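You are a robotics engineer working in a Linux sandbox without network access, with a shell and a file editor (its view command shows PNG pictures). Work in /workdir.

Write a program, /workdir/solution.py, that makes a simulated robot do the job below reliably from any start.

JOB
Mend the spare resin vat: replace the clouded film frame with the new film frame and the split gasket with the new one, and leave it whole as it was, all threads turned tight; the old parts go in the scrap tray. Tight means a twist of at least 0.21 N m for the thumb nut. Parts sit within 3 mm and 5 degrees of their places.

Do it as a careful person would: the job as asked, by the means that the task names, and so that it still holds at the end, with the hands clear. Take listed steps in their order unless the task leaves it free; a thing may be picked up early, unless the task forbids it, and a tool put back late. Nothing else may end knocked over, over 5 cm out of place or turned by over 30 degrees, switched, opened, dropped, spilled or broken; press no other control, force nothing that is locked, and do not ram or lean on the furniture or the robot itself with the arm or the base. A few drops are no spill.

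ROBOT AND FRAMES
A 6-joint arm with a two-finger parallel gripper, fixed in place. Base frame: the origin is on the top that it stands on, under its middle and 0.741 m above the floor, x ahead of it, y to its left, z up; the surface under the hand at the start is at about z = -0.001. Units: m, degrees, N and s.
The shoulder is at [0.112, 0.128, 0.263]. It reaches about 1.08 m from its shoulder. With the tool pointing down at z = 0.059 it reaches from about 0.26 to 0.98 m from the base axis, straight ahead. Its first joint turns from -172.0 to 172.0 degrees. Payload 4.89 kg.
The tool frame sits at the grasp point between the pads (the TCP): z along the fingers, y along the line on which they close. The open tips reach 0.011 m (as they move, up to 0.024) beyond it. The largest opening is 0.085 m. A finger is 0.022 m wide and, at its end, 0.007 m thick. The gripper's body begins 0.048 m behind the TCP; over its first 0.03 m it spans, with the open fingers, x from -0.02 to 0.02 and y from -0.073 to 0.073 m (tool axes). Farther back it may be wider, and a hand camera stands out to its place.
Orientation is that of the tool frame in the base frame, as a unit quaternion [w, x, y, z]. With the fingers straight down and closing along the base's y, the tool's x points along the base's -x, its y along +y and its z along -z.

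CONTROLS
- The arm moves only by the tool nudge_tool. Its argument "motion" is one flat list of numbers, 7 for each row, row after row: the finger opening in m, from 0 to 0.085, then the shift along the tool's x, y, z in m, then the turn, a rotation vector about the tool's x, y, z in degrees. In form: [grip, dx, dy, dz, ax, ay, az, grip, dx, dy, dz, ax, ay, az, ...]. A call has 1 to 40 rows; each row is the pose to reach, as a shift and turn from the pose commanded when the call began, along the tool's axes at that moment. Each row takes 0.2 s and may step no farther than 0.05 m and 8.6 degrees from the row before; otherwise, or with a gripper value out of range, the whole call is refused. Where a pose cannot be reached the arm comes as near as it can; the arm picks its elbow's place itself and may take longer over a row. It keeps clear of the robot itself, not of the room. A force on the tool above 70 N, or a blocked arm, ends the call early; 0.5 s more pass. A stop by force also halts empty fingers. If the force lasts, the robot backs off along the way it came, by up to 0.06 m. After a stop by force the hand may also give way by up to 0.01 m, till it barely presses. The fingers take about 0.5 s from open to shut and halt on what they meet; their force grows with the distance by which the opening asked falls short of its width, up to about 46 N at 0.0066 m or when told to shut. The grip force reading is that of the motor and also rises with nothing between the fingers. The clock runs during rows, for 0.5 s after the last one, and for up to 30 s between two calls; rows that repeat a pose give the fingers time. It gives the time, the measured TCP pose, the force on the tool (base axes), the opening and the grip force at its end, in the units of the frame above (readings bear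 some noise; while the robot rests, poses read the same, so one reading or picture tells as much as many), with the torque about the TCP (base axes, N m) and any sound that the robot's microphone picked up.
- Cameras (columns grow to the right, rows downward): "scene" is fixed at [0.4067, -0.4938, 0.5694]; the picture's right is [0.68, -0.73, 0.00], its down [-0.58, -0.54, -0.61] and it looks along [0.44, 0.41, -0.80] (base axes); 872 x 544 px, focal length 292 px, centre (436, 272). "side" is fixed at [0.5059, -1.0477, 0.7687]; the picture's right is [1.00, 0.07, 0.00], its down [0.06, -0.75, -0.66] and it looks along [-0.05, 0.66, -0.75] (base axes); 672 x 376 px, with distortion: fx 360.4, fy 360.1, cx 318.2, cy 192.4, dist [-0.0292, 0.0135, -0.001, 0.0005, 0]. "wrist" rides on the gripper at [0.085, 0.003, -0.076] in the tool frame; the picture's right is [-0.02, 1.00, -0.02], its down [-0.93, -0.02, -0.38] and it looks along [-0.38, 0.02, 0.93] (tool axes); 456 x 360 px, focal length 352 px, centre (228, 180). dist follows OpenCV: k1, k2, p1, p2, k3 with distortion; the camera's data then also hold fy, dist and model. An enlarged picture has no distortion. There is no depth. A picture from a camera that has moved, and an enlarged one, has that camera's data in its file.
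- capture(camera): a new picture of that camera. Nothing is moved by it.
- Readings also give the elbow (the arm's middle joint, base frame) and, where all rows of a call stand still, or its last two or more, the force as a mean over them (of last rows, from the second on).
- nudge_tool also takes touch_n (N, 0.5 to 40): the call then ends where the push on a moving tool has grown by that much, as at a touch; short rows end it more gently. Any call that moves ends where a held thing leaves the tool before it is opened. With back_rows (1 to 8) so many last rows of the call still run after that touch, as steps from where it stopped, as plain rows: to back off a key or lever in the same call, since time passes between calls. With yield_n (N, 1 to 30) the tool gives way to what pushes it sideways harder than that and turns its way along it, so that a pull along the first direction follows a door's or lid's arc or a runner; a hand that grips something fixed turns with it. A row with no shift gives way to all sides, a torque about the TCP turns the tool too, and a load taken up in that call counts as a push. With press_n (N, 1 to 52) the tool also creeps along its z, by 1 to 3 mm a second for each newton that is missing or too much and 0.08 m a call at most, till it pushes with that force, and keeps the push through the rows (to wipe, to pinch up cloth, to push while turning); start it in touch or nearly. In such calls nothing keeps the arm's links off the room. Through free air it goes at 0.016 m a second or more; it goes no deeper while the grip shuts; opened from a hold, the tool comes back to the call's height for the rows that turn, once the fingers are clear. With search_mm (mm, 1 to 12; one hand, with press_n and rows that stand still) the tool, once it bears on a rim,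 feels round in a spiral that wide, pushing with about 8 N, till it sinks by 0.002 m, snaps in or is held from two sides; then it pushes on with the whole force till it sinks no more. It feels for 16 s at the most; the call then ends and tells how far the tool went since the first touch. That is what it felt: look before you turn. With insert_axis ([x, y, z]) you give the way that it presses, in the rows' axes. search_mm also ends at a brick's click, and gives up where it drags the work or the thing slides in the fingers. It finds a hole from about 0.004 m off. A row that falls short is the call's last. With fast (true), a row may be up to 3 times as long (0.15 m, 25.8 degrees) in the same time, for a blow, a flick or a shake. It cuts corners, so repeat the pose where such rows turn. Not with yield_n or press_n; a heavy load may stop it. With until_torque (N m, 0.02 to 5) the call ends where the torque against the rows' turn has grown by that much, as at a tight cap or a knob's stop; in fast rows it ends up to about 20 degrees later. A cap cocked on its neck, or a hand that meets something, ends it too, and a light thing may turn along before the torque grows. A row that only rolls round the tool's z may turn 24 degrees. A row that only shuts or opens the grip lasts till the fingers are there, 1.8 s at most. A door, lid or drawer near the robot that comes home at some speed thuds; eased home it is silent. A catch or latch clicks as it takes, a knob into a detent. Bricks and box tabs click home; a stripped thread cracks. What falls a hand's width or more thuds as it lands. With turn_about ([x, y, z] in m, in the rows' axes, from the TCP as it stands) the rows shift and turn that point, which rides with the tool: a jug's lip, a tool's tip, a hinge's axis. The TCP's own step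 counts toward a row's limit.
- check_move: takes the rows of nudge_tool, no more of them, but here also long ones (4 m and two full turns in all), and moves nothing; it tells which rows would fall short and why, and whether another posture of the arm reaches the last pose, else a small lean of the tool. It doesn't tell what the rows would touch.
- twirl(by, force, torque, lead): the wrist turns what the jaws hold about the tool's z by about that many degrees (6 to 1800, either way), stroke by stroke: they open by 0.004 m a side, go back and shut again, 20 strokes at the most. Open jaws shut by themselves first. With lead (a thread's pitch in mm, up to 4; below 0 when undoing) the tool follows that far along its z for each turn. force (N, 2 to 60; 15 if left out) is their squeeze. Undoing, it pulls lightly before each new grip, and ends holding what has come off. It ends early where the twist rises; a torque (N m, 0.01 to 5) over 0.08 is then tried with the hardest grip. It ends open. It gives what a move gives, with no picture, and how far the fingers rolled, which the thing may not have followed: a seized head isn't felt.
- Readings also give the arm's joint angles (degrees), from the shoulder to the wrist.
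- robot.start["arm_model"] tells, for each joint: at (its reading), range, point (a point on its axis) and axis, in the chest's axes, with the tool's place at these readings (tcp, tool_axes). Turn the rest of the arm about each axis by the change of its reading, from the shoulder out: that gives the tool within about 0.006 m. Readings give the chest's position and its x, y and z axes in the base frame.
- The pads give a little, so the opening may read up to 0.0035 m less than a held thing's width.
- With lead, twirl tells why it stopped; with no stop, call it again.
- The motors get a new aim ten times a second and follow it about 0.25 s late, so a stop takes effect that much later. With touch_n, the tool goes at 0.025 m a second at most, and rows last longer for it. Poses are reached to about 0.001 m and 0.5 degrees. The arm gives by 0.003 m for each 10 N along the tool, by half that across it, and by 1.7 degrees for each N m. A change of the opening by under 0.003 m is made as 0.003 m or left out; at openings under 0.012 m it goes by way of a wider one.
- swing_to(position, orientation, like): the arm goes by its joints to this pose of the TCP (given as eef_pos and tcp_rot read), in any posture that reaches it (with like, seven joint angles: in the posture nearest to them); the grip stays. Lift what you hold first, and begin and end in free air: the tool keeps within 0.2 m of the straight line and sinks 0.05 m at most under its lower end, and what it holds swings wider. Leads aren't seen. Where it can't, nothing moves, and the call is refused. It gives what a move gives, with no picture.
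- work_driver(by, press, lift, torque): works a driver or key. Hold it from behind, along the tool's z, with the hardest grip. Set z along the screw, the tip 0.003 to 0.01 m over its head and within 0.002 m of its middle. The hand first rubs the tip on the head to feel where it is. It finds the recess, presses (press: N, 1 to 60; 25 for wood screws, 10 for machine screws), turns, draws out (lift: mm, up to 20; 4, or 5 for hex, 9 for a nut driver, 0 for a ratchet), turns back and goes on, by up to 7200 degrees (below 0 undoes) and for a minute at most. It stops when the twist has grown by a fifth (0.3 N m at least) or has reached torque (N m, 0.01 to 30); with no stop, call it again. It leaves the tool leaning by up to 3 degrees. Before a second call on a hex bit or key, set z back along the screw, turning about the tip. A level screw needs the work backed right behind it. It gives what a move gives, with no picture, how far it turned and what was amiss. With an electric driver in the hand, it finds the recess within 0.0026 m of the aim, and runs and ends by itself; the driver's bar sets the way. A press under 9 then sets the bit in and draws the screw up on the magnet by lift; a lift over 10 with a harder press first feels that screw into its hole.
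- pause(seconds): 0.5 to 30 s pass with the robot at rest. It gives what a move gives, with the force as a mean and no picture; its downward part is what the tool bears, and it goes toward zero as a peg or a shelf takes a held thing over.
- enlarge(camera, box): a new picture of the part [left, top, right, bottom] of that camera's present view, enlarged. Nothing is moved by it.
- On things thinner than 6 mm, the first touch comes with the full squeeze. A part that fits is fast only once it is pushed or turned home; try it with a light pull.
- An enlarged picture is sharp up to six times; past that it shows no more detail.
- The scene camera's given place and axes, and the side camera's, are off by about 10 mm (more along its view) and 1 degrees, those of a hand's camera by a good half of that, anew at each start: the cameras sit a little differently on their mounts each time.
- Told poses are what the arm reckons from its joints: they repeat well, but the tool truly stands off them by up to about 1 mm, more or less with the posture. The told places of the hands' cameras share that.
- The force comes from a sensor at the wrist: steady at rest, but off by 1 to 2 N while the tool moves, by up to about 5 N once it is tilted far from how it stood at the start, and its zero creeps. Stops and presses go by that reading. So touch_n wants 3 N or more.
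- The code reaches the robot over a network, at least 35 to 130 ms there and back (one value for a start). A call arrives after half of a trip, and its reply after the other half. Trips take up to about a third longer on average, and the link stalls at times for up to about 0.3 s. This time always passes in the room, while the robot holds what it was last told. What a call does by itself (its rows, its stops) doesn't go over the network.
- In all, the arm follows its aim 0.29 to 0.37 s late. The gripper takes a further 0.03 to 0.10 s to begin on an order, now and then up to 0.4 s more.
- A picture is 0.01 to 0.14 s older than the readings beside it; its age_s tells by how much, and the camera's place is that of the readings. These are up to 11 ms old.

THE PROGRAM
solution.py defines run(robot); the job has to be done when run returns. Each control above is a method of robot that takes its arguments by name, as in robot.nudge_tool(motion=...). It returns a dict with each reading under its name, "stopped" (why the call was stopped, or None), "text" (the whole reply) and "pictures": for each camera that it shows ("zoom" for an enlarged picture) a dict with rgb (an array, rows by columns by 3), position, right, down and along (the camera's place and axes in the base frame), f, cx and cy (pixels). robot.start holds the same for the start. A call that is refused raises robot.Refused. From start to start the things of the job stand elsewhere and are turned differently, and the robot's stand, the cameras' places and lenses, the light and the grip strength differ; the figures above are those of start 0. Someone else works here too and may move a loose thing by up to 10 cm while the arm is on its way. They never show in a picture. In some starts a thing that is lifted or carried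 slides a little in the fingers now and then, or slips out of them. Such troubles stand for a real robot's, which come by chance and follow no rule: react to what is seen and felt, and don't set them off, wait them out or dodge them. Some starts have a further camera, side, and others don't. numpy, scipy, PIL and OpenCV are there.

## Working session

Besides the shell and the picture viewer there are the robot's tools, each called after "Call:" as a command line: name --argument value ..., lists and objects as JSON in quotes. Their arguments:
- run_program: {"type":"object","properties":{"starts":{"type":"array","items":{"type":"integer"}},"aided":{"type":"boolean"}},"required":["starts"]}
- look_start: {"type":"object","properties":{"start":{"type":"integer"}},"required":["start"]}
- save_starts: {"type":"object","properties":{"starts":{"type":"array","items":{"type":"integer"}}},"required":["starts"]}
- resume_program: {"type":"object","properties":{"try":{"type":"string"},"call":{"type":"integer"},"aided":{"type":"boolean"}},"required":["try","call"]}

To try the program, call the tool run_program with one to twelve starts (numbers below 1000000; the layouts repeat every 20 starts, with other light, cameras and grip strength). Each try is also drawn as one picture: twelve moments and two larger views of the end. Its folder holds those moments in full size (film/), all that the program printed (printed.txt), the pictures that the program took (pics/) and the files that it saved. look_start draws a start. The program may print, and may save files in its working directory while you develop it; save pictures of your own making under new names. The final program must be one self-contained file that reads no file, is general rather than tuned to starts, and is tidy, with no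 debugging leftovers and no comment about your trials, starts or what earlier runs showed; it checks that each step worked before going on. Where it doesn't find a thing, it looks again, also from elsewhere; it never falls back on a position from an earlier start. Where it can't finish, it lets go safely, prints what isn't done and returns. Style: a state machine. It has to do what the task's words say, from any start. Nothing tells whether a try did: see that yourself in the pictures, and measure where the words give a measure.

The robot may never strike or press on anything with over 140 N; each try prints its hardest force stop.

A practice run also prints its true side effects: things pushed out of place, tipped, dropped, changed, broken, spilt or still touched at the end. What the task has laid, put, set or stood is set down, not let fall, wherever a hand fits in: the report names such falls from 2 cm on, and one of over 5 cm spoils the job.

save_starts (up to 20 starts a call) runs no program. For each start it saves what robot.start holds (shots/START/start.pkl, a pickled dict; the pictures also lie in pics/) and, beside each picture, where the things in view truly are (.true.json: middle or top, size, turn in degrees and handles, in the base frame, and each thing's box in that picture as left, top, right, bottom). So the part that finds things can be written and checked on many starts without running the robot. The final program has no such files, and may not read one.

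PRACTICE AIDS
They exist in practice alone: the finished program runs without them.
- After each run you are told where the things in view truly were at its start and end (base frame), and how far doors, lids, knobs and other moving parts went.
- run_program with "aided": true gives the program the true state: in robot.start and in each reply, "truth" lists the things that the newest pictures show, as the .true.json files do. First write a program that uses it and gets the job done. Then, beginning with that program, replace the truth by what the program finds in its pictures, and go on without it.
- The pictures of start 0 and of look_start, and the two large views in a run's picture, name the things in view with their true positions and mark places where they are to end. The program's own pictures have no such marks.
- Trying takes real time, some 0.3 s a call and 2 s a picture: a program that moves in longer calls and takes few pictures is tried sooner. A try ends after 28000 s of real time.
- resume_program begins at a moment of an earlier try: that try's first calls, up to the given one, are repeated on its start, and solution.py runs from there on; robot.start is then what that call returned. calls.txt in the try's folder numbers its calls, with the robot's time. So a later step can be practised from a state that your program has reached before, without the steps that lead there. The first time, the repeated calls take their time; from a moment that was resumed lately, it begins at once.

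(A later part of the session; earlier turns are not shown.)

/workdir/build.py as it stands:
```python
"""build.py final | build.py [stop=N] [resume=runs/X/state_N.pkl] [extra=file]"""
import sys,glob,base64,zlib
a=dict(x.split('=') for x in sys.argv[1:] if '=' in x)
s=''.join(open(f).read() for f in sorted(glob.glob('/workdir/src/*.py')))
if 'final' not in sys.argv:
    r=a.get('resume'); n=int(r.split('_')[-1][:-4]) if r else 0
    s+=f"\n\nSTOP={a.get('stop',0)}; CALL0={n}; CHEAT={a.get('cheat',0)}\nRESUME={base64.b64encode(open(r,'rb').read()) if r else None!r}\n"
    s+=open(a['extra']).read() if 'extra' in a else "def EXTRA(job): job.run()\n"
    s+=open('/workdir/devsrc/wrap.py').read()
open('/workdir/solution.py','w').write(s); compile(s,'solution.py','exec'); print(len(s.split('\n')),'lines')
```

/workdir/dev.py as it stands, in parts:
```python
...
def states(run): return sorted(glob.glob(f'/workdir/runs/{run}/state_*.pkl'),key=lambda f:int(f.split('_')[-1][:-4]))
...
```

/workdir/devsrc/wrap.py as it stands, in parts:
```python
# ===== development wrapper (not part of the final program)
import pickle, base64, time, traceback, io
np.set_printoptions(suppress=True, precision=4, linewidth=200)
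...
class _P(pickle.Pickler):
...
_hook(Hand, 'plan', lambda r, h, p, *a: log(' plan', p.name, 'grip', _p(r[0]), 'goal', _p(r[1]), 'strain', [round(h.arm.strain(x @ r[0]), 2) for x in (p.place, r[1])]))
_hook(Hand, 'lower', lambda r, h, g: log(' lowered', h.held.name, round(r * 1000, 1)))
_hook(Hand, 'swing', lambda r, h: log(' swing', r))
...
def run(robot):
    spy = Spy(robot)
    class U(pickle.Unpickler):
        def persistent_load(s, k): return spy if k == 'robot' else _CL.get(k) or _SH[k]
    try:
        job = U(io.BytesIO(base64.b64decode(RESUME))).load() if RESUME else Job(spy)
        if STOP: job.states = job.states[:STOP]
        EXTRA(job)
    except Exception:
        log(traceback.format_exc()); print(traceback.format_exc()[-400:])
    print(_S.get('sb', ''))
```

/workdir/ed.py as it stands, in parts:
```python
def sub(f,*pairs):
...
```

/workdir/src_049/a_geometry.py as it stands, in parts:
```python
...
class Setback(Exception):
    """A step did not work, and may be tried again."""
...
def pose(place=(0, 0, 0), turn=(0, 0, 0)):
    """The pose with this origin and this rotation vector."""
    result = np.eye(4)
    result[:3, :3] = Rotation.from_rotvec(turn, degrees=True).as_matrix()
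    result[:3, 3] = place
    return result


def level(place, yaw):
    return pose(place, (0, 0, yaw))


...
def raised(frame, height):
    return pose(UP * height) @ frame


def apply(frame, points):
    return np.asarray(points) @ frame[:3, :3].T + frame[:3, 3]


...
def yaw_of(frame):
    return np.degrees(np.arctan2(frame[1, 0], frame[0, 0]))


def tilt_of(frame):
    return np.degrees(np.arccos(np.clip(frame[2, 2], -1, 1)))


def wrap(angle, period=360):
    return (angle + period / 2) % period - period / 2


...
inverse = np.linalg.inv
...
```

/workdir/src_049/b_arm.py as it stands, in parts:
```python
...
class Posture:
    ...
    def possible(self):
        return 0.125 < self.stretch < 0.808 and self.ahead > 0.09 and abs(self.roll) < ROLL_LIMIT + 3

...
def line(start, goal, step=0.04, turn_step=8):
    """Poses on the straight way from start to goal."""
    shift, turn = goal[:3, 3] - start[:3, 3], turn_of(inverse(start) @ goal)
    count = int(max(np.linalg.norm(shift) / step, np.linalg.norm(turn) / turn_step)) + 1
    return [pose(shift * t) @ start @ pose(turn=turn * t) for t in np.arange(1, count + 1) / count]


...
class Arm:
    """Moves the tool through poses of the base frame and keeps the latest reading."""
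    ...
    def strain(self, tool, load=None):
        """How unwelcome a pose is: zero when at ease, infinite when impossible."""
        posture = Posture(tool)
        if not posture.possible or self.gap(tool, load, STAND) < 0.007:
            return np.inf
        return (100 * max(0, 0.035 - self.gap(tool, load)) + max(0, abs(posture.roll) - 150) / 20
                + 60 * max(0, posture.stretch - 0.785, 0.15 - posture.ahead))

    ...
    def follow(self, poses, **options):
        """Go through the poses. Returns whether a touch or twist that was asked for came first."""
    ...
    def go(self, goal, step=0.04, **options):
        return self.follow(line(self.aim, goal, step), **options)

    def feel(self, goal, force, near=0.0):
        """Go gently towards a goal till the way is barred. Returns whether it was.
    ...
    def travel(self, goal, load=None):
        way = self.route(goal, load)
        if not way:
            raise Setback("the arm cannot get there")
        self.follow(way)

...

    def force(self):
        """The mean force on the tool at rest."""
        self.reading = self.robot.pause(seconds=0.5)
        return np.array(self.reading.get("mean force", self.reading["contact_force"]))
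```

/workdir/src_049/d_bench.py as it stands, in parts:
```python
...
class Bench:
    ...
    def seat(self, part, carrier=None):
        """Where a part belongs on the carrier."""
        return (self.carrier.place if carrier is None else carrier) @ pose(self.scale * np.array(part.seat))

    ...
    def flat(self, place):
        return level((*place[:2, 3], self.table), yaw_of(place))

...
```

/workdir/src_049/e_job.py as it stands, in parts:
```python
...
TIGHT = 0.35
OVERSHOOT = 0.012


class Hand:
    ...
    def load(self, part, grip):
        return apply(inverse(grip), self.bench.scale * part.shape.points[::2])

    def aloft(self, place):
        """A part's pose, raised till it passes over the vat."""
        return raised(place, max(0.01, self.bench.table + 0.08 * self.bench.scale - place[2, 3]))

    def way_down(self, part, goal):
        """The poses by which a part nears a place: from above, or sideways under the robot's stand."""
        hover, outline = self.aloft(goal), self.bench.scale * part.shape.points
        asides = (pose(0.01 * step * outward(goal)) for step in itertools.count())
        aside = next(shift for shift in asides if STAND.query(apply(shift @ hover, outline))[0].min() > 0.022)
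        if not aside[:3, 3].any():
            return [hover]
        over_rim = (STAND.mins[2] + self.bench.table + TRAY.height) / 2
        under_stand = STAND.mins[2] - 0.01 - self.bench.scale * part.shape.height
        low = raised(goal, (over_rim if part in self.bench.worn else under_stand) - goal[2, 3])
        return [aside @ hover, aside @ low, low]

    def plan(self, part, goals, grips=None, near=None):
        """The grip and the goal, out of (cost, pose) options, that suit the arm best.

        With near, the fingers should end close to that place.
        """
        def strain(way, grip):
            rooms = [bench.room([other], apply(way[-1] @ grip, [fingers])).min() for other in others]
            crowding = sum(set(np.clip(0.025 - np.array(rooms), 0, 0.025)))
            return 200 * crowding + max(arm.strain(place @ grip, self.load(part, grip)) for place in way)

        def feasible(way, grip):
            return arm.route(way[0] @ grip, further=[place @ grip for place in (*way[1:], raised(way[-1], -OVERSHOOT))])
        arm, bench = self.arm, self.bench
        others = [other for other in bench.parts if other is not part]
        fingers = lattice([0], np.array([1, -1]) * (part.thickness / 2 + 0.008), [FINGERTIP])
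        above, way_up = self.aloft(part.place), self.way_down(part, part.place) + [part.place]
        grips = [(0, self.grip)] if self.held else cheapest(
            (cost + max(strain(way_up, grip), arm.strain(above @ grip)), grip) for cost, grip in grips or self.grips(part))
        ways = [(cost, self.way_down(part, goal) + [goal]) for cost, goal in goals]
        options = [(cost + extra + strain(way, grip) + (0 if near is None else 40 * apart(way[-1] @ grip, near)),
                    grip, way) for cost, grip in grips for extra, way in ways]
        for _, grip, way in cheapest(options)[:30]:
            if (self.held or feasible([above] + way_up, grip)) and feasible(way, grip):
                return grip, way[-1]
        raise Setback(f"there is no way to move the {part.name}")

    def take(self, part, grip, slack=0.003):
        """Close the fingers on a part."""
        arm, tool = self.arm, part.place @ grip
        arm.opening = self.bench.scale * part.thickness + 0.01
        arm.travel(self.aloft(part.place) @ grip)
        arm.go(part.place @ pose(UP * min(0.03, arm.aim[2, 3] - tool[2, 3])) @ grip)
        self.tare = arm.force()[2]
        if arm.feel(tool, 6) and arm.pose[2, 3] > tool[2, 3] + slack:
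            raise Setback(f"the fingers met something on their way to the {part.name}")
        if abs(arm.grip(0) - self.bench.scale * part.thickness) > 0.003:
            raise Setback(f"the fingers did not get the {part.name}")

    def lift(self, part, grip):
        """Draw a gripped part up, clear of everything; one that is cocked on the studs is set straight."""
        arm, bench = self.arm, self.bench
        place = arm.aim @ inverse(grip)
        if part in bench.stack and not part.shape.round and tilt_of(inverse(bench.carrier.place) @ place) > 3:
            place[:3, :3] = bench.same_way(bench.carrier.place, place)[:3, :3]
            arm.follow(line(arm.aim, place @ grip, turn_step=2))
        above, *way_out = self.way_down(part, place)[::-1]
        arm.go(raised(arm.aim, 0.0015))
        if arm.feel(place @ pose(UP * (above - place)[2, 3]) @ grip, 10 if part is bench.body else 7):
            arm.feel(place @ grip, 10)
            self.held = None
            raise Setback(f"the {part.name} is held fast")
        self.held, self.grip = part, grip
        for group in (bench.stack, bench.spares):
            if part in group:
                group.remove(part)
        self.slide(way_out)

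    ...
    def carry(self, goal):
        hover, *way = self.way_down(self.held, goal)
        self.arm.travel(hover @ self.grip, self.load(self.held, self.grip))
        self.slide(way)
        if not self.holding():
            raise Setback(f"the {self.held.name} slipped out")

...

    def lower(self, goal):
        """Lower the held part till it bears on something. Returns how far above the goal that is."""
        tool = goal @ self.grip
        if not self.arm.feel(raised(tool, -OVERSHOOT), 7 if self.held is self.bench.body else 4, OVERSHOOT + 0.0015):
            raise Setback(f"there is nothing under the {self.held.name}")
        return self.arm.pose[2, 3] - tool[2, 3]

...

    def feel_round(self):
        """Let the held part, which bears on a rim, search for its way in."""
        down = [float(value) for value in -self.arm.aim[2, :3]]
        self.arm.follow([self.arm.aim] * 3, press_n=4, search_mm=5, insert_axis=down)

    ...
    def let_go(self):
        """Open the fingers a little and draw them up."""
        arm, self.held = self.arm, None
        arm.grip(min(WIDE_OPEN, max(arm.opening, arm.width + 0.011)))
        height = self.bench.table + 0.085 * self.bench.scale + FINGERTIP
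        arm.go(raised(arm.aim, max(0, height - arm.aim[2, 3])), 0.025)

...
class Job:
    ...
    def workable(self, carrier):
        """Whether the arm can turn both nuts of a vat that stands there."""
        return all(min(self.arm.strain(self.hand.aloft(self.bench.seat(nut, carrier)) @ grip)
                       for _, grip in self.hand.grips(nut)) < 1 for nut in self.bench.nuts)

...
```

Call:
resume_program --try "050_start291" --call 772 --aided true

```text
start 291: the program ran to its end; ended at 1126 s after 40 calls; force stops 0; side effects: spare vat lid is still touched; picture: runs/055_start291/film.png
truly, at the start (base frame, m): vat carrier middle [0.323, 0.08, 0.039], turned -28.0 degrees; new film frame middle [0.312, 0.129, 0.01], turned 10.0 degrees; new gasket middle [0.287, 0.277, 0.01], turned 9.0 degrees; vat body middle [0.324, 0.08, 0.043], turned -27.0 degrees; dust cover middle [0.325, 0.081, 0.067], turned -28.0 degrees; thumb nut middle [0.242, 0.125, 0.066], turned 35.0 degrees; thumb nut middle [0.404, 0.039, 0.072], turned -28.0 degrees; clouded film frame middle [0.324, 0.079, 0.031], turned -27.0 degrees; split gasket middle [0.324, 0.079, 0.034], turned -27.0 degrees; scrap tray top [0.817, 0.278, 0.003], turned -5.0 degrees
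truly, at the end (base frame, m): vat carrier middle [0.324, 0.077, 0.03], turned -28.0 degrees; new film frame middle [0.325, 0.078, 0.021], turned -28.0 degrees; new gasket middle [0.325, 0.077, 0.024], turned -28.0 degrees; vat body middle [0.325, 0.078, 0.032], turned -28.0 degrees; dust cover middle [0.321, 0.077, 0.063], turned -27.0 degrees; thumb nut middle [0.243, 0.12, 0.059], turned 76.0 degrees; thumb nut middle [0.406, 0.034, 0.059], turned -20.0 degrees; clouded film frame middle [0.823, 0.344, 0.014], turned -5.0 degrees; split gasket middle [0.811, 0.216, 0.014], turned -5.0 degrees; scrap tray top [0.817, 0.278, 0.003], turned -5.0 degrees
[-12.4, -0.8, 0.0, 158.8, 158.2, 90.2, 15.2] [0.056, 0.0078, 0.688]
0.13934101162630383 0.1509310581000982 15.151073819432414 -12.504279359589976
0 ['X', 'X', 'X', 'ok', 'ok', 'ok', 'ok', 'ok']
-0.012 ['X', 'X', 'X', 'X', 'ok', 'ok', 'ok', 'ok']
0.04 ['X', 'ok', 'ok', 'ok', 'ok', 'ok', 'ok', 'ok']
would fall short: row 1 (row 1: the arm would meet the robot's body; short by 0.076 m and 0.0 degrees; another posture of the arm reaches the last pose)
-2 -2 [0.3243, 0.076, 0.0832] [-13.0, -1.1, 0.0, 158.9, 157.8, 90.1, 14.5]
-1 -2 [0.3238, 0.0768, 0.0825] [-12.8, -0.9, 0.0, 158.9, 158.0, 90.1, 14.7]
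0 -2 [0.3228, 0.0764, 0.0831] [-13.0, -1.3, 0.0, 159.1, 157.9, 90.1, 14.8]
clock: 1125.6
eef_pos: [0.3205, 0.0767, 0.085]
tcp_rot: [0.002, 0.237, 0.972, -0.001]
contact_force: [0.2, 0.1, -0.8]
wrist_torque: [-0.03, 0.02, -0.01]
width: 0.0141
grip_force: 36.8
joint angles: [-13.0, -2.4, 0.0, 159.3, 157.0, 90.2, 14.4]
elbow: [0.0439, 0.011, 0.6879]
out of reach, approached as far as the arm can: row 3 (row 3: the arm would meet the robot's body; short by 0.004 m and 0.0 degrees)
joints allow a turn about the tool's z of: [160.0, -190.0]
chest position: [-0.0002, -0.0, 0.2626]
chest axes: [[1.0, 0.0, 0.0], [0.0, 1.0, 0.0], [0.0, 0.0, 1.0]]
stopped in row 3: the force on the tool changed by as much as was asked; the commanded pose now lies on the row's line, as far along as the tool got
```

```bash
cd /workdir; cat src/a_geometry.py src/b_arm.py > solution.py; cat >> solution.py <<'E'

def run(robot):
    arm=Arm(robot); arm.opening=0
    def T():
        r=robot.capture(camera='wrist')
        return round(arm.reading['clock']-t0,1),[t['centre'][2] for t in r['truth'] if t['name'] in('split gasket',) and 'centre' in t],round(float(arm.force()[2]),1)
    t0=arm.reading['clock']
    print(T())
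    arm.go(raised(arm.aim,.0015)); arm.feel(raised(arm.aim,.01),10)
    out=[]
    for k in range(14):
        out.append(T()); robot.pause(seconds=.5+k*.3)
    print(*out)
E
```

```text
(no output)
```

Call:
resume_program --try "050_start285" --call 346 --aided true

```text
start 285: the program ran to its end; ended at 559 s after 46 calls; force stops 0; side effects: spare vat tub is still touched; picture: runs/056_start285/film.png
truly, at the start (base frame, m): vat carrier middle [0.501, -0.125, 0.024], turned -9.0 degrees; new film frame middle [0.344, -0.032, 0.004], turned -7.0 degrees; new gasket middle [0.363, 0.117, 0.004], turned -7.0 degrees; vat body middle [0.501, -0.125, 0.026], turned -9.0 degrees; dust cover middle [0.502, -0.125, 0.049], turned -9.0 degrees; thumb nut middle [0.416, -0.111, 0.053], turned -43.0 degrees; thumb nut middle [0.587, -0.138, 0.05], turned -9.0 degrees; clouded film frame middle [0.501, -0.125, 0.015], turned -9.0 degrees; split gasket middle [0.501, -0.125, 0.018], turned -9.0 degrees; scrap tray top [0.863, -0.032, -0.003], turned 4.0 degrees; leaflet middle [0.655, 0.295, 0.131], turned -7.0 degrees
truly, at the end (base frame, m): vat carrier middle [0.57, -0.028, 0.023], turned -10.0 degrees; new film frame middle [0.344, -0.031, 0.004], turned -7.0 degrees; new gasket middle [0.363, 0.117, 0.004], turned -7.0 degrees; vat body middle [0.57, -0.027, 0.036], turned -10.0 degrees; dust cover middle [0.146, 0.374, 0.006], turned -9.0 degrees; thumb nut middle [0.69, 0.047, 0.002], turned -77.0 degrees; thumb nut middle [0.489, 0.093, 0.002], turned 38.0 degrees; clouded film frame middle [0.57, -0.028, 0.014], turned -10.0 degrees; split gasket middle [0.57, -0.028, 0.017], turned -10.0 degrees; scrap tray top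 [0.863, -0.032, -0.003], turned 4.0 degrees; scrap tray middle [0.863, -0.032, 0.009], turned 4.0 degrees; leaflet middle [0.655, 0.295, 0.131], turned -7.0 degrees
(0.0, [0.017], 0.2)
(3.6, [0.028], -5.6) (4.8, [0.017], -4.1) (7.1, [0.017], -4.1) (9.8, [0.017], -4.1) (12.7, [0.017], -4.1) (15.9, [0.017], -4.2) (19.4, [0.017], -4.2) (23.2, [0.017], -4.2) (27.3, [0.017], -4.1) (31.7, [0.017], -4.1) (36.4, [0.017], -4.0) (41.5, [0.017], -4.0) (46.8, [0.017], -4.0) (52.4, [0.017], -4.1)
```

Call:
resume_program --try "050_start265" --call 329 --aided true

```text
start 265: the program ran to its end; ended at 497 s after 46 calls; force stops 0; side effects: spare vat tub is still touched; picture: runs/057_start265/film.png
truly, at the start (base frame, m): vat carrier middle [0.501, -0.125, 0.024], turned -9.0 degrees; new film frame middle [0.344, -0.032, 0.004], turned -7.0 degrees; new gasket middle [0.363, 0.117, 0.004], turned -7.0 degrees; vat body middle [0.501, -0.125, 0.026], turned -9.0 degrees; dust cover middle [0.502, -0.125, 0.049], turned -9.0 degrees; thumb nut middle [0.416, -0.111, 0.053], turned -43.0 degrees; thumb nut middle [0.587, -0.138, 0.05], turned -9.0 degrees; clouded film frame middle [0.501, -0.125, 0.015], turned -9.0 degrees; split gasket middle [0.501, -0.125, 0.018], turned -9.0 degrees; scrap tray top [0.863, -0.032, -0.003], turned 4.0 degrees; leaflet middle [0.655, 0.295, 0.131], turned -7.0 degrees
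truly, at the end (base frame, m): vat carrier middle [0.572, -0.025, 0.023], turned -9.0 degrees; new film frame middle [0.344, -0.031, 0.004], turned -7.0 degrees; new gasket middle [0.363, 0.117, 0.004], turned -7.0 degrees; vat body middle [0.572, -0.025, 0.037], turned -9.0 degrees; dust cover middle [0.186, 0.36, 0.006], turned -9.0 degrees; thumb nut middle [0.706, -0.03, 0.002], turned 58.0 degrees; thumb nut middle [0.69, 0.05, 0.002], turned -53.0 degrees; clouded film frame middle [0.572, -0.025, 0.014], turned -9.0 degrees; split gasket middle [0.572, -0.025, 0.017], turned -9.0 degrees; scrap tray top [0.863, -0.032, -0.003], turned 4.0 degrees; scrap tray middle [0.863, -0.032, 0.009], turned 4.0 degrees; leaflet middle [0.655, 0.295, 0.131], turned -7.0 degrees
(0.0, [0.017], 1.1)
(3.5, [0.028], -5.2) (4.6, [0.028], -4.7) (6.7, [0.017], -3.7) (9.1, [0.017], -3.6) (11.8, [0.017], -3.7) (14.9, [0.017], -3.7) (18.2, [0.017], -3.7) (21.8, [0.017], -3.7) (25.7, [0.017], -3.7) (30.0, [0.017], -3.7) (34.5, [0.017], -3.6) (39.3, [0.017], -3.6) (44.5, [0.017], -3.6) (49.9, [0.017], -3.6)
```

```bash
cd /workdir; grep -E "lowered (split gasket|clouded frame) ([1-9][0-9]|[5-9])\." runs/0[2-5]*/log.txt | sed 's/runs.//; s/.log.txt//; s/  */ /g; s/lowered//' | awk '{printf "%s; ", $0} END {print ""}'; cat ed.py
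```

```text
027_start11:[579 744s]  clouded frame 11.8; 027_start17:[274 403s]  split gasket 11.5; 027_start3:[378 577s]  split gasket 10.1; 028_start18:[382 524s]  split gasket 6.6; 028_start19:[279 403s]  split gasket 30.2; 028_start36:[338 448s]  split gasket 6.0; 028_start5:[344 500s]  clouded frame 13.2; 028_start8:[317 440s]  clouded frame 5.8; 029_start17:[271 392s]  split gasket 9.2; 029_start3:[323 476s]  clouded frame 6.6; 029_start36:[383 470s]  clouded frame 5.4; 031_start4:[378 515s]  clouded frame 5.4; 033_start43:[383 559s]  clouded frame 5.9; 033_start51:[369 556s]  split gasket 7.4; 033_start53:[353 502s]  clouded frame 7.7; 034_start70:[339 491s]  split gasket 6.8; 034_start78:[389 508s]  clouded frame 6.0; 046_start142:[391 545s]  split gasket 15.4; 046_start172:[482 554s]  split gasket 10.5; 047_start195:[450 697s]  split gasket 9.9; 047_start195:[485 752s]  clouded frame 7.3; 050_start265:[379 507s]  split gasket 55.2; 050_start265:[387 518s]  split gasket 27.9; 050_start265:[395 528s]  split gasket 58.7; 050_start265:[402 538s]  split gasket 15.5; 050_start265:[510 714s]  clouded frame 15.4; 050_start278:[342 458s]  split gasket 10.7; 050_start285:[430 622s]  clouded frame 32.9; 050_start285:[438 635s]  clouded frame 32.9; 050_start285:[445 647s]  clouded frame 33.4; 050_start285:[453 660s]  clouded frame 32.2; 050_start285:[460 672s]  clouded frame 34.2; 050_start285:[468 685s]  clouded frame 31.2; 050_start285:[472 690s]  clouded frame 31.5; 
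def sub(f,*pairs):
    f='/workdir/src/'+{'a':'a_geometry','b':'b_arm','c':'c_vision','d':'d_bench','e':'e_job'}[f]+'.py' if len(f)==1 else f
    s=open(f).read()
    for p in pairs:
        if len(p)==2:
            assert s.count(p[0])==1,(f,p[0],s.count(p[0])); s=s.replace(*p)
        else:
            a=s.index(p[0]); b=s.index(p[1],a); s=s[:a]+p[2]+s[b:]
    open(f,'w').write(s)
```

```bash
cd /workdir && PYTHONPATH=. python3 - <<'E'
from ed import sub
sub('b',("0.125 < self.stretch","0.15 < self.stretch"),
 ("+ 60 * max(0, posture.stretch - 0.785, 0.15 - posture.ahead))","+ 60 * max(0, posture.stretch - 0.785, 0.15 - posture.ahead, 2 * (0.175 - posture.stretch)))"),
 ("def force(self):","def force(self, seconds=0.5):"),("pause(seconds=0.5)","pause(seconds=seconds)"))
sub('e',("OVERSHOOT = 0.012\n","OVERSHOOT = 0.012\nPEEL_TIME = 15\n"),
 ("    def aloft(self, place):","    def way_down",'''    def aloft(self, part, place):
        """A part's pose, level and so high that it passes over the vat even if it sags in the fingers."""
        height = self.bench.table + self.bench.scale * (0.075 + 0.2 * (part.shape.half[0] + part.hold[0]))
        return level((*place[:2, 3], max(height, place[2, 3] + 0.01)), yaw_of(place))

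'''),
 ("self.aloft(goal),","self.aloft(part, goal),"),
 ("above, way_up = self.aloft(part.place),","above, way_up = self.aloft(part, part.place),"),
 ("arm.travel(self.aloft(part.place) @ grip)","arm.travel(self.aloft(part, part.place) @ grip)"),
 ("self.hand.aloft(self.bench.seat(nut, carrier))","self.hand.aloft(nut, self.bench.seat(nut, carrier))"),
 ("    def lift(self, part, grip):","            arm.feel(place @ grip, 10)",'''    def lift(self, part, grip):
        """Draw a gripped part up. A cocked one is first set level; a worn plate beneath gets time to peel off."""
        arm, bench = self.arm, self.bench
        place, force = arm.aim @ inverse(grip), 10 if part is bench.body else 7
        if tilt_of(place) > 3:
            high_end = apply(place, bench.scale * part.shape.points * (1, 1, 0))[:, 2].max()
            place = level((*place[:2, 3], high_end), yaw_of(place))
            arm.follow(line(arm.aim, place @ grip, 0.005, 2))
        above, *way_out = self.way_down(part, place)[::-1]
        arm.go(raised(arm.aim, 0.0015))
        if part in bench.stack and bench.stack[bench.stack.index(part) - 1] in bench.worn:
            arm.feel(raised(arm.aim, 0.008), force)
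            arm.force(PEEL_TIME)
        if arm.feel(above @ grip, force):
'''),
 ("    def lower(self, goal):","    def feel_round",'''    def lower(self, goal, force=4):
        """Lower the held part till it bears on something. Returns how far above the goal that is."""
        tool = goal @ self.grip
        if not self.arm.feel(raised(tool, -OVERSHOOT), force + 3 * (self.held is self.bench.body), OVERSHOOT + 0.0015):
            raise Setback(f"there is nothing under the {self.held.name}")
        return self.arm.pose[2, 3] - tool[2, 3]

    def set_down(self, goal):
        """Lay the held part down. One that has sagged in the fingers takes a firmer push to lie flat."""
        self.carry(goal)
        if all(self.lower(goal, force) > (0.024 if self.held in self.bench.worn else 0.014) for force in (4, 9)):
            raise Setback(f"something is in the way of the {self.held.name}")
        self.held.place = goal
        self.let_go()

'''))
E
ls runs/050_start277/state_* runs/050_start265/state_* runs/050_start291/state_* | tr '\n' ' '
```

```text
runs/050_start265/state_0.pkl runs/050_start265/state_151.pkl runs/050_start265/state_227.pkl runs/050_start265/state_311.pkl runs/050_start265/state_336.pkl runs/050_start265/state_404.pkl runs/050_start265/state_454.pkl runs/050_start265/state_519.pkl runs/050_start265/state_561.pkl runs/050_start265/state_602.pkl runs/050_start265/state_642.pkl runs/050_start265/state_67.pkl runs/050_start265/state_675.pkl runs/050_start265/state_708.pkl runs/050_start265/state_741.pkl runs/050_start265/state_774.pkl runs/050_start265/state_98.pkl runs/050_start277/state_0.pkl runs/050_start277/state_176.pkl runs/050_start277/state_260.pkl runs/050_start277/state_285.pkl runs/050_start277/state_319.pkl runs/050_start277/state_371.pkl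 runs/050_start277/state_410.pkl runs/050_start277/state_67.pkl runs/050_start277/state_92.pkl runs/050_start291/state_0.pkl runs/050_start291/state_172.pkl runs/050_start291/state_256.pkl runs/050_start291/state_355.pkl runs/050_start291/state_380.pkl runs/050_start291/state_414.pkl runs/050_start291/state_448.pkl runs/050_start291/state_484.pkl runs/050_start291/state_520.pkl runs/050_start291/state_556.pkl runs/050_start291/state_633.pkl runs/050_start291/state_67.pkl runs/050_start291/state_716.pkl runs/050_start291/state_746.pkl runs/050_start291/state_783.pkl runs/050_start291/state_797.pkl runs/050_start291/state_803.pkl runs/050_start291/state_99.pkl 
```

```bash
cd /workdir && PYTHONPATH=. python3 - <<'E'
from ed import sub
sub('/workdir/build.py',("    r=a.get('resume')","    s+=open(a['extra'])",'''    R=[(int(r.split('_')[-1][:-4]),base64.b64encode(zlib.compress(open(r,'rb').read()))) for r in a.get('resume','').split(',') if r]
    s+=f"\\n\\nSTOP={a.get('stop',0)}; STEPS={a.get('steps',0)}; CALL0=0; CHEAT={a.get('cheat',0)}\\nRESUME={R!r}\\n"
'''))
sub('/workdir/devsrc/wrap.py',("import pickle, base64,","import pickle, zlib, base64,"),
("        job = U(io.BytesIO(base64.b64decode(RESUME))).load() if RESUME else Job(spy)\n",
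"""        jobs = [(n, U(io.BytesIO(zlib.decompress(base64.b64decode(r)))).load()) for n, r in RESUME] or [(0, Job(spy))]
        _S['n'], job = min(jobs, key=lambda j: abs(j[1].arm.reading['clock'] - robot.start.get('clock', 0)) if 'clock' in robot.start else np.linalg.norm((j[1].arm.pose @ j[1].bench.mount)[:3, 3] - robot.start['pictures']['wrist']['position']))
        if STEPS: job.states = job.states[:job.state + STEPS]
"""))
E
python3 build.py steps=1 resume=runs/050_start277/state_410.pkl,runs/050_start265/state_336.pkl,runs/050_start291/state_746.pkl
```

```text
1613 lines
```

Call:
resume_program --try "050_start277" --call 410

```text
start 277: the program ran to its end; ended at 688 s after 44 calls; force stops 0; side effects: spare vat gasket is still touched; picture: runs/058_start277/film.png
truly, at the start (base frame, m): vat carrier middle [0.621, 0.143, 0.022], turned -159.0 degrees; new film frame middle [0.894, 0.155, 0.002], turned -173.0 degrees; new gasket middle [0.914, 0.007, 0.002], turned -173.0 degrees; vat body middle [0.621, 0.143, 0.025], turned -159.0 degrees; dust cover middle [0.621, 0.143, 0.049], turned -159.0 degrees; thumb nut middle [0.707, 0.176, 0.053], turned 116.0 degrees; thumb nut middle [0.534, 0.11, 0.053], turned 126.0 degrees; clouded film frame middle [0.621, 0.143, 0.013], turned -159.0 degrees; split gasket middle [0.621, 0.143, 0.016], turned -159.0 degrees; scrap tray top [0.299, 0.159, -0.005], turned 169.0 degrees; leaflet middle [0.45, -0.172, 0.12], turned 167.0 degrees; scrap tray middle [0.299, 0.159, 0.006], turned 169.0 degrees
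truly, at the end (base frame, m): vat carrier middle [0.616, 0.139, 0.022], turned -161.0 degrees; new film frame middle [0.615, 0.139, 0.013], turned -160.0 degrees; new gasket middle [0.892, 0.09, 0.026], turned -159.0 degrees; vat body middle [0.666, 0.005, 0.008], turned -159.0 degrees; dust cover middle [0.552, 0.26, 0.004], turned -159.0 degrees; thumb nut middle [0.48, 0.086, 0.0], turned 14.0 degrees; thumb nut middle [0.5, 0.03, 0.0], turned 71.0 degrees; clouded film frame middle [0.286, 0.095, 0.006], turned -11.0 degrees; split gasket middle [0.31, 0.221, 0.006], turned 169.0 degrees; scrap tray top [0.298, 0.159, -0.005], turned 169.0 degrees
^^^^^^^^^^^^^^^^^^^^^^^^^^^^^^^^^^^^^^^^^^^^^^^^
  File "solution.py", line 1131, in <genexpr>
    if all(self.lower(goal, force) > (0.024 if self.held in self.bench.worn else 0.014) for force in (4, 9)):
           ~~~~~~~~~~^^^^^^^^^^^^^
  File "solution.py", line 1563, in g
    if after: after(r, *a)
              ~~~~~^^^^^^^
TypeError: <lambda>() takes 3 positional arguments but 4 were given

['447:the new gasket does not go into its seat']
```

Call:
resume_program --try "050_start265" --call 336

```text
start 265: the program ran to its end; ended at 526 s after 45 calls; force stops 0; side effects: spare vat old gasket is still touched; picture: runs/059_start265/film.png
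truly, at the start (base frame, m): vat carrier middle [0.501, -0.125, 0.024], turned -9.0 degrees; new film frame middle [0.344, -0.032, 0.004], turned -7.0 degrees; new gasket middle [0.363, 0.117, 0.004], turned -7.0 degrees; vat body middle [0.501, -0.125, 0.026], turned -9.0 degrees; dust cover middle [0.502, -0.125, 0.049], turned -9.0 degrees; thumb nut middle [0.416, -0.111, 0.053], turned -43.0 degrees; thumb nut middle [0.587, -0.138, 0.05], turned -9.0 degrees; clouded film frame middle [0.501, -0.125, 0.015], turned -9.0 degrees; split gasket middle [0.501, -0.125, 0.018], turned -9.0 degrees; scrap tray top [0.863, -0.032, -0.003], turned 4.0 degrees; leaflet middle [0.655, 0.295, 0.131], turned -7.0 degrees
truly, at the end (base frame, m): vat carrier middle [0.572, -0.025, 0.023], turned -9.0 degrees; new film frame middle [0.344, -0.031, 0.004], turned -7.0 degrees; new gasket middle [0.363, 0.117, 0.004], turned -7.0 degrees; vat body middle [0.59, 0.12, 0.009], turned -9.0 degrees; dust cover middle [0.186, 0.36, 0.006], turned -9.0 degrees; thumb nut middle [0.706, -0.03, 0.002], turned 58.0 degrees; thumb nut middle [0.69, 0.05, 0.002], turned -53.0 degrees; clouded film frame middle [0.571, -0.024, 0.014], turned -9.0 degrees; split gasket middle [0.869, -0.09, 0.008], turned 4.0 degrees; scrap tray top [0.864, -0.032, -0.003], turned 4.0 degrees; scrap tray middle [0.864, -0.032, 0.009], turned 4.0 degrees; leaflet middle [0.655, 0.295, 0.131], turned -7.0 degrees
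^^^^^^^^^^^^^^^^^^^^^^^^^^^^^^^^^^^^^^^^^^^^^^^^
  File "solution.py", line 1131, in <genexpr>
    if all(self.lower(goal, force) > (0.024 if self.held in self.bench.worn else 0.014) for force in (4, 9)):
           ~~~~~~~~~~^^^^^^^^^^^^^
  File "solution.py", line 1563, in g
    if after: after(r, *a)
              ~~~~~^^^^^^^
TypeError: <lambda>() takes 3 positional arguments but 4 were given
```

Call:
resume_program --try "050_start291" --call 746

```text
start 291: the program ran to its end; ended at 1122 s after 36 calls; force stops 0; side effects: none; picture: runs/060_start291/film.png
truly, at the start (base frame, m): vat carrier middle [0.323, 0.08, 0.039], turned -28.0 degrees; new film frame middle [0.312, 0.129, 0.01], turned 10.0 degrees; new gasket middle [0.287, 0.277, 0.01], turned 9.0 degrees; vat body middle [0.324, 0.08, 0.043], turned -27.0 degrees; dust cover middle [0.325, 0.081, 0.067], turned -28.0 degrees; thumb nut middle [0.242, 0.125, 0.066], turned 35.0 degrees; thumb nut middle [0.404, 0.039, 0.072], turned -28.0 degrees; clouded film frame middle [0.324, 0.079, 0.031], turned -27.0 degrees; split gasket middle [0.324, 0.079, 0.034], turned -27.0 degrees; scrap tray top [0.817, 0.278, 0.003], turned -5.0 degrees
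truly, at the end (base frame, m): vat carrier middle [0.324, 0.077, 0.03], turned -28.0 degrees; new film frame middle [0.325, 0.078, 0.021], turned -28.0 degrees; new gasket middle [0.325, 0.077, 0.024], turned -28.0 degrees; vat body middle [0.325, 0.078, 0.032], turned -28.0 degrees; dust cover middle [0.325, 0.078, 0.057], turned -28.0 degrees; thumb nut middle [0.243, 0.12, 0.059], turned 76.0 degrees; thumb nut middle [0.406, 0.034, 0.059], turned -20.0 degrees; clouded film frame middle [0.823, 0.344, 0.014], turned -5.0 degrees; split gasket middle [0.811, 0.216, 0.014], turned -5.0 degrees; scrap tray top [0.817, 0.278, 0.003], turned -5.0 degrees
The vat is mended.
```

```bash
cd /workdir && sed -i "s/lambda r, h, g: log(' lowered'/lambda r, h, *g: log(' lowered'/" devsrc/wrap.py && ./lg 060_start291 755 783 'plan|lowered|search' | cut -c1-160; ./lg 059_start265 370 378 | cut -c1-150; python3 build.py steps=1 resume=runs/050_start277/state_410.pkl
```

```text
[760 1089s] plan dust cover grip (-5.1,0.0,39.2 y0.0 t12.0) goal (323.5,78.3,42.0 y152.4 t0.0) strain [0.0, 0.0]
[774 1113s] lowered dust cover -0.6
[370 493s] . n 8 {'touch_n': 6} [0.6056, 0.0268, 0.0694] j6 -3.6 F [0.6, 0.3, 1.1] T [-0.04, 0.16, -0.04] w 0.0149 
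[371 494s] . n 1 [0.6055, 0.0268, 0.0694] j6 -3.7 F [0.89, 0.06, 1.37] T [0.05, 0.18, -0.05] w 0.0049 
[372 496s] . n 8 [0.6142, 0.026, 0.0856] j6 -3.4 F [0.7, 0.0, -0.6] T [0.04, 0.1, -0.03] w 0.0049 
[373 497s] . n 1 [0.6143, 0.0254, 0.0872] j6 -3.5 F [0.4, -0.4, -0.6] T [0.09, 0.05, -0.03] w 0.0049 
[374 498s] . n 2 {'touch_n': 7} [0.6147, 0.0253, 0.0949] j6 -3.5 F [0.2, -0.3, -0.7] T [0.09, 0.0, -0.01] w 0.0049 
[375 513s] . p 0 {'seconds': 15} [0.6147, 0.0253, 0.0949] j6 -3.5 F [0.16, -0.33, -0.7] T [0.09, 0.0, -0.02] w 0.0049 
[376 516s] . n 8 {'touch_n': 7} [0.6146, 0.0259, 0.1235] j6 -3.4 F [0.2, -0.3, -0.5] T [0.08, 0.02, -0.03] w 0.0049 
[378 518s] . n 8 [0.9015, -0.0324, 0.1242] j6 -15.6 F [-0.5, 0.0, -0.3] T [0.03, -0.09, -0.03] w 0.0049 
1613 lines
```

Call:
resume_program --try "050_start277" --call 410

```text
start 277: the program ran to its end; ended at 665 s after 41 calls; force stops 0; side effects: none; picture: runs/061_start277/film.png
truly, at the start (base frame, m): vat carrier middle [0.621, 0.143, 0.022], turned -159.0 degrees; new film frame middle [0.894, 0.155, 0.002], turned -173.0 degrees; new gasket middle [0.914, 0.007, 0.002], turned -173.0 degrees; vat body middle [0.621, 0.143, 0.025], turned -159.0 degrees; dust cover middle [0.621, 0.143, 0.049], turned -159.0 degrees; thumb nut middle [0.707, 0.176, 0.053], turned 116.0 degrees; thumb nut middle [0.534, 0.11, 0.053], turned 126.0 degrees; clouded film frame middle [0.621, 0.143, 0.013], turned -159.0 degrees; split gasket middle [0.621, 0.143, 0.016], turned -159.0 degrees; scrap tray top [0.299, 0.159, -0.005], turned 169.0 degrees; leaflet middle [0.45, -0.172, 0.12], turned 167.0 degrees; scrap tray middle [0.299, 0.159, 0.006], turned 169.0 degrees
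truly, at the end (base frame, m): vat carrier middle [0.619, 0.143, 0.022], turned -159.0 degrees; new film frame middle [0.618, 0.142, 0.013], turned -159.0 degrees; new gasket middle [0.619, 0.143, 0.016], turned -159.0 degrees; vat body middle [0.666, 0.005, 0.008], turned -159.0 degrees; dust cover middle [0.552, 0.26, 0.004], turned -159.0 degrees; thumb nut middle [0.48, 0.086, 0.0], turned 14.0 degrees; thumb nut middle [0.5, 0.03, 0.0], turned 71.0 degrees; clouded film frame middle [0.286, 0.095, 0.006], turned -11.0 degrees; split gasket middle [0.31, 0.221, 0.006], turned 169.0 degrees; scrap tray top [0.298, 0.159, -0.005], turned 169.0 degrees; scrap tray middle [0.298, 0.159, 0.006], turned 169.0 degrees; leaflet middle [0.45, -0.172, 0.12], turned 167.0 degrees
The vat is mended.
```

```bash
cd /workdir && ./lg 061_start277 433 445 | cut -c1-200; echo; ./lg 058_start277 433 460 '\. |lowered' | cut -c1-200
```

```text
[433 628s] . n 1 [0.8807, -0.0568, 0.0209] j6 -20.9 F [-0.3, -0.2, -1.1] T [-0.01, -0.01, 0.02] w 0.0048 
[434 633s] . n 22 {'touch_n': 7} [0.8804, -0.0569, 0.1079] j6 -20.9 F [-0.7, -0.1, -2.1] T [-0.02, -0.04, 0.01] w 0.0048 
[435 635s] . n 5 {'touch_n': 7} [0.8804, -0.057, 0.1274] j6 -20.9 F [-0.2, 0.1, -2.0] T [-0.03, 0.0, 0.01] w 0.0048 
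[437 637s] . n 9 [0.6009, 0.0727, 0.1272] j6 -28.0 F [0.0, -0.2, -1.5] T [0.0, 0.05, 0.02] w 0.0048 
[438 641s] . n 22 {'touch_n': 4} [0.6012, 0.0731, 0.0825] j6 -27.9 F [-0.5, 0.3, -1.3] T [-0.07, -0.09, 0.01] w 0.0048 TOUCH r14
[439 643s] . n 16 {'touch_n': 4} [0.6015, 0.0728, 0.065] j6 -27.9 F [-0.3, -0.4, -1.3] T [0.01, 0.0, 0.02] w 0.0048 TOUCH r7
[440 644s] . n 11 {'touch_n': 4} [0.6015, 0.0729, 0.0647] j6 -27.9 F [0.5, 0.2, -0.8] T [-0.07, 0.11, 0.01] w 0.0048 TOUCH r2
[440 644s] lowered new gasket 31.2
[441 651s] . n 3 {'press_n': 4, 'search_mm': 5} [0.6014, 0.0732, 0.0342] j6 -27.4 F [0.03, 0.15, 0.47] T [-0.01, 0.07, 0.0] w 0.0048 stopped in row 3: it sank and bears again, or is held from two side
[442 652s] . n 4 {'touch_n': 4} [0.6015, 0.0732, 0.0341] j6 -27.4 F [0.0, -0.3, 0.3] T [-0.02, 0.02, 0.03] w 0.0048 TOUCH r2
[442 652s] lowered new gasket 0.6
[443 653s] . n 1 [0.6015, 0.0732, 0.0341] j6 -27.4 F [-0.36, -0.25, 0.05] T [0.04, -0.03, 0.03] w 0.016 
[444 654s] . n 3 [0.601, 0.0735, 0.1025] j6 -27.4 F [-0.4, -0.2, -0.8] T [0.03, -0.05, 0.02] w 0.016 

[433 628s] . n 1 [0.8806, -0.0562, 0.0208] j6 -20.8 F [-0.7, 0.3, -0.6] T [-0.06, -0.05, 0.03] w 0.0048 
[434 633s] . n 22 {'touch_n': 7} [0.8808, -0.0568, 0.1077] j6 -20.8 F [-1.2, 0.5, -2.1] T [-0.11, -0.11, 0.01] w 0.0048 
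[435 635s] . n 5 {'touch_n': 7} [0.8807, -0.057, 0.1281] j6 -20.9 F [-0.1, -0.1, -1.3] T [-0.02, 0.03, 0.02] w 0.0052 
[437 638s] . n 9 [0.6014, 0.0724, 0.1281] j6 -28.1 F [0.7, -0.3, -1.0] T [0.03, 0.12, 0.01] w 0.0048 
[438 639s] . n 22 {'touch_n': 4} [0.602, 0.0727, 0.1201] j6 -28.1 F [-0.4, 0.3, -1.0] T [-0.03, -0.1, 0.03] w 0.0052 TOUCH r4
[439 640s] . n 22 {'touch_n': 4} [0.6022, 0.0722, 0.1186] j6 -28.2 F [0.2, 0.5, -0.8] T [-0.08, -0.01, 0.0] w 0.0052 TOUCH r3
[440 642s] . n 22 {'touch_n': 4} [0.6024, 0.0729, 0.1174] j6 -28.2 F [0.5, -0.2, -0.2] T [0.0, -0.09, -0.07] w 0.0052 TOUCH r3
[441 643s] . n 22 {'touch_n': 4} [0.6024, 0.0724, 0.1169] j6 -28.2 F [0.3, -0.4, -0.7] T [0.19, -0.15, -0.02] w 0.0052 TOUCH r3
[441 643s] lowered new gasket 83.4
[442 653s] . n 3 {'press_n': 4, 'search_mm': 5} [0.6045, 0.0735, 0.0756] j6 -27.1 F [0.0, -0.04, 1.1] T [0.31, 0.1, -0.03] w 0.0052 the tool went since the first touch: [0.0023, 0.0019, -0.0404]
[443 654s] . n 14 {'touch_n': 4} [0.6044, 0.0734, 0.0738] j6 -27.0 F [1.8, 1.1, 1.4] T [0.11, 0.05, -0.01] w 0.0056 TOUCH r3
[444 656s] . n 14 {'touch_n': 4} [0.6049, 0.0738, 0.0742] j6 -27.0 F [0.9, 0.3, 1.2] T [0.13, -0.01, -0.08] w 0.0056 TOUCH r2
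[444 656s] lowered new gasket 40.7
[445 673s] . n 3 {'press_n': 4, 'search_mm': 5} [0.6076, 0.0715, 0.0734] j6 -27.5 F [0.72, -0.51, 2.53] T [0.13, 0.09, -0.11] w 0.0052 the tool went since the first touch: [0.0025, -0.0024, -0.0008]
[446 674s] . n 14 {'touch_n': 4} [0.6075, 0.0715, 0.0733] j6 -27.6 F [3.8, 1.7, -0.9] T [0.17, -0.06, -0.17] w 0.0052 TOUCH r3
[447 675s] . n 14 {'touch_n': 4} [0.6075, 0.0715, 0.0734] j6 -27.7 F [3.0, 2.1, -0.2] T [0.15, -0.2, -0.22] w 0.0052 TOUCH r2
[447 675s] lowered new gasket 39.9
[448 676s] . n 1 [0.6073, 0.0719, 0.0748] j6 -27.6 F [5.4, 3.5, -2.2] T [0.13, -0.32, -0.2] w 0.0052 
[449 679s] . n 14 {'touch_n': 7} [0.6058, 0.0713, 0.1277] j6 -27.5 F [0.1, 0.1, -1.4] T [-0.06, 0.05, 0.0] w 0.0052 
[452 682s] . n 7 [0.8764, 0.0223, 0.128] j6 -28.8 F [-0.2, 0.4, -1.1] T [-0.08, 0.01, 0.02] w 0.0048 
[453 686s] . n 22 {'touch_n': 4} [0.8767, 0.0218, 0.0601] j6 -28.9 F [-0.7, -0.1, -0.6] T [0.05, -0.09, 0.02] w 0.0048 TOUCH r19
[454 688s] . n 14 {'touch_n': 4} [0.8768, 0.0218, 0.0596] j6 -28.9 F [-0.1, 0.0, 0.1] T [0.06, -0.1, -0.01] w 0.0048 TOUCH r2
```

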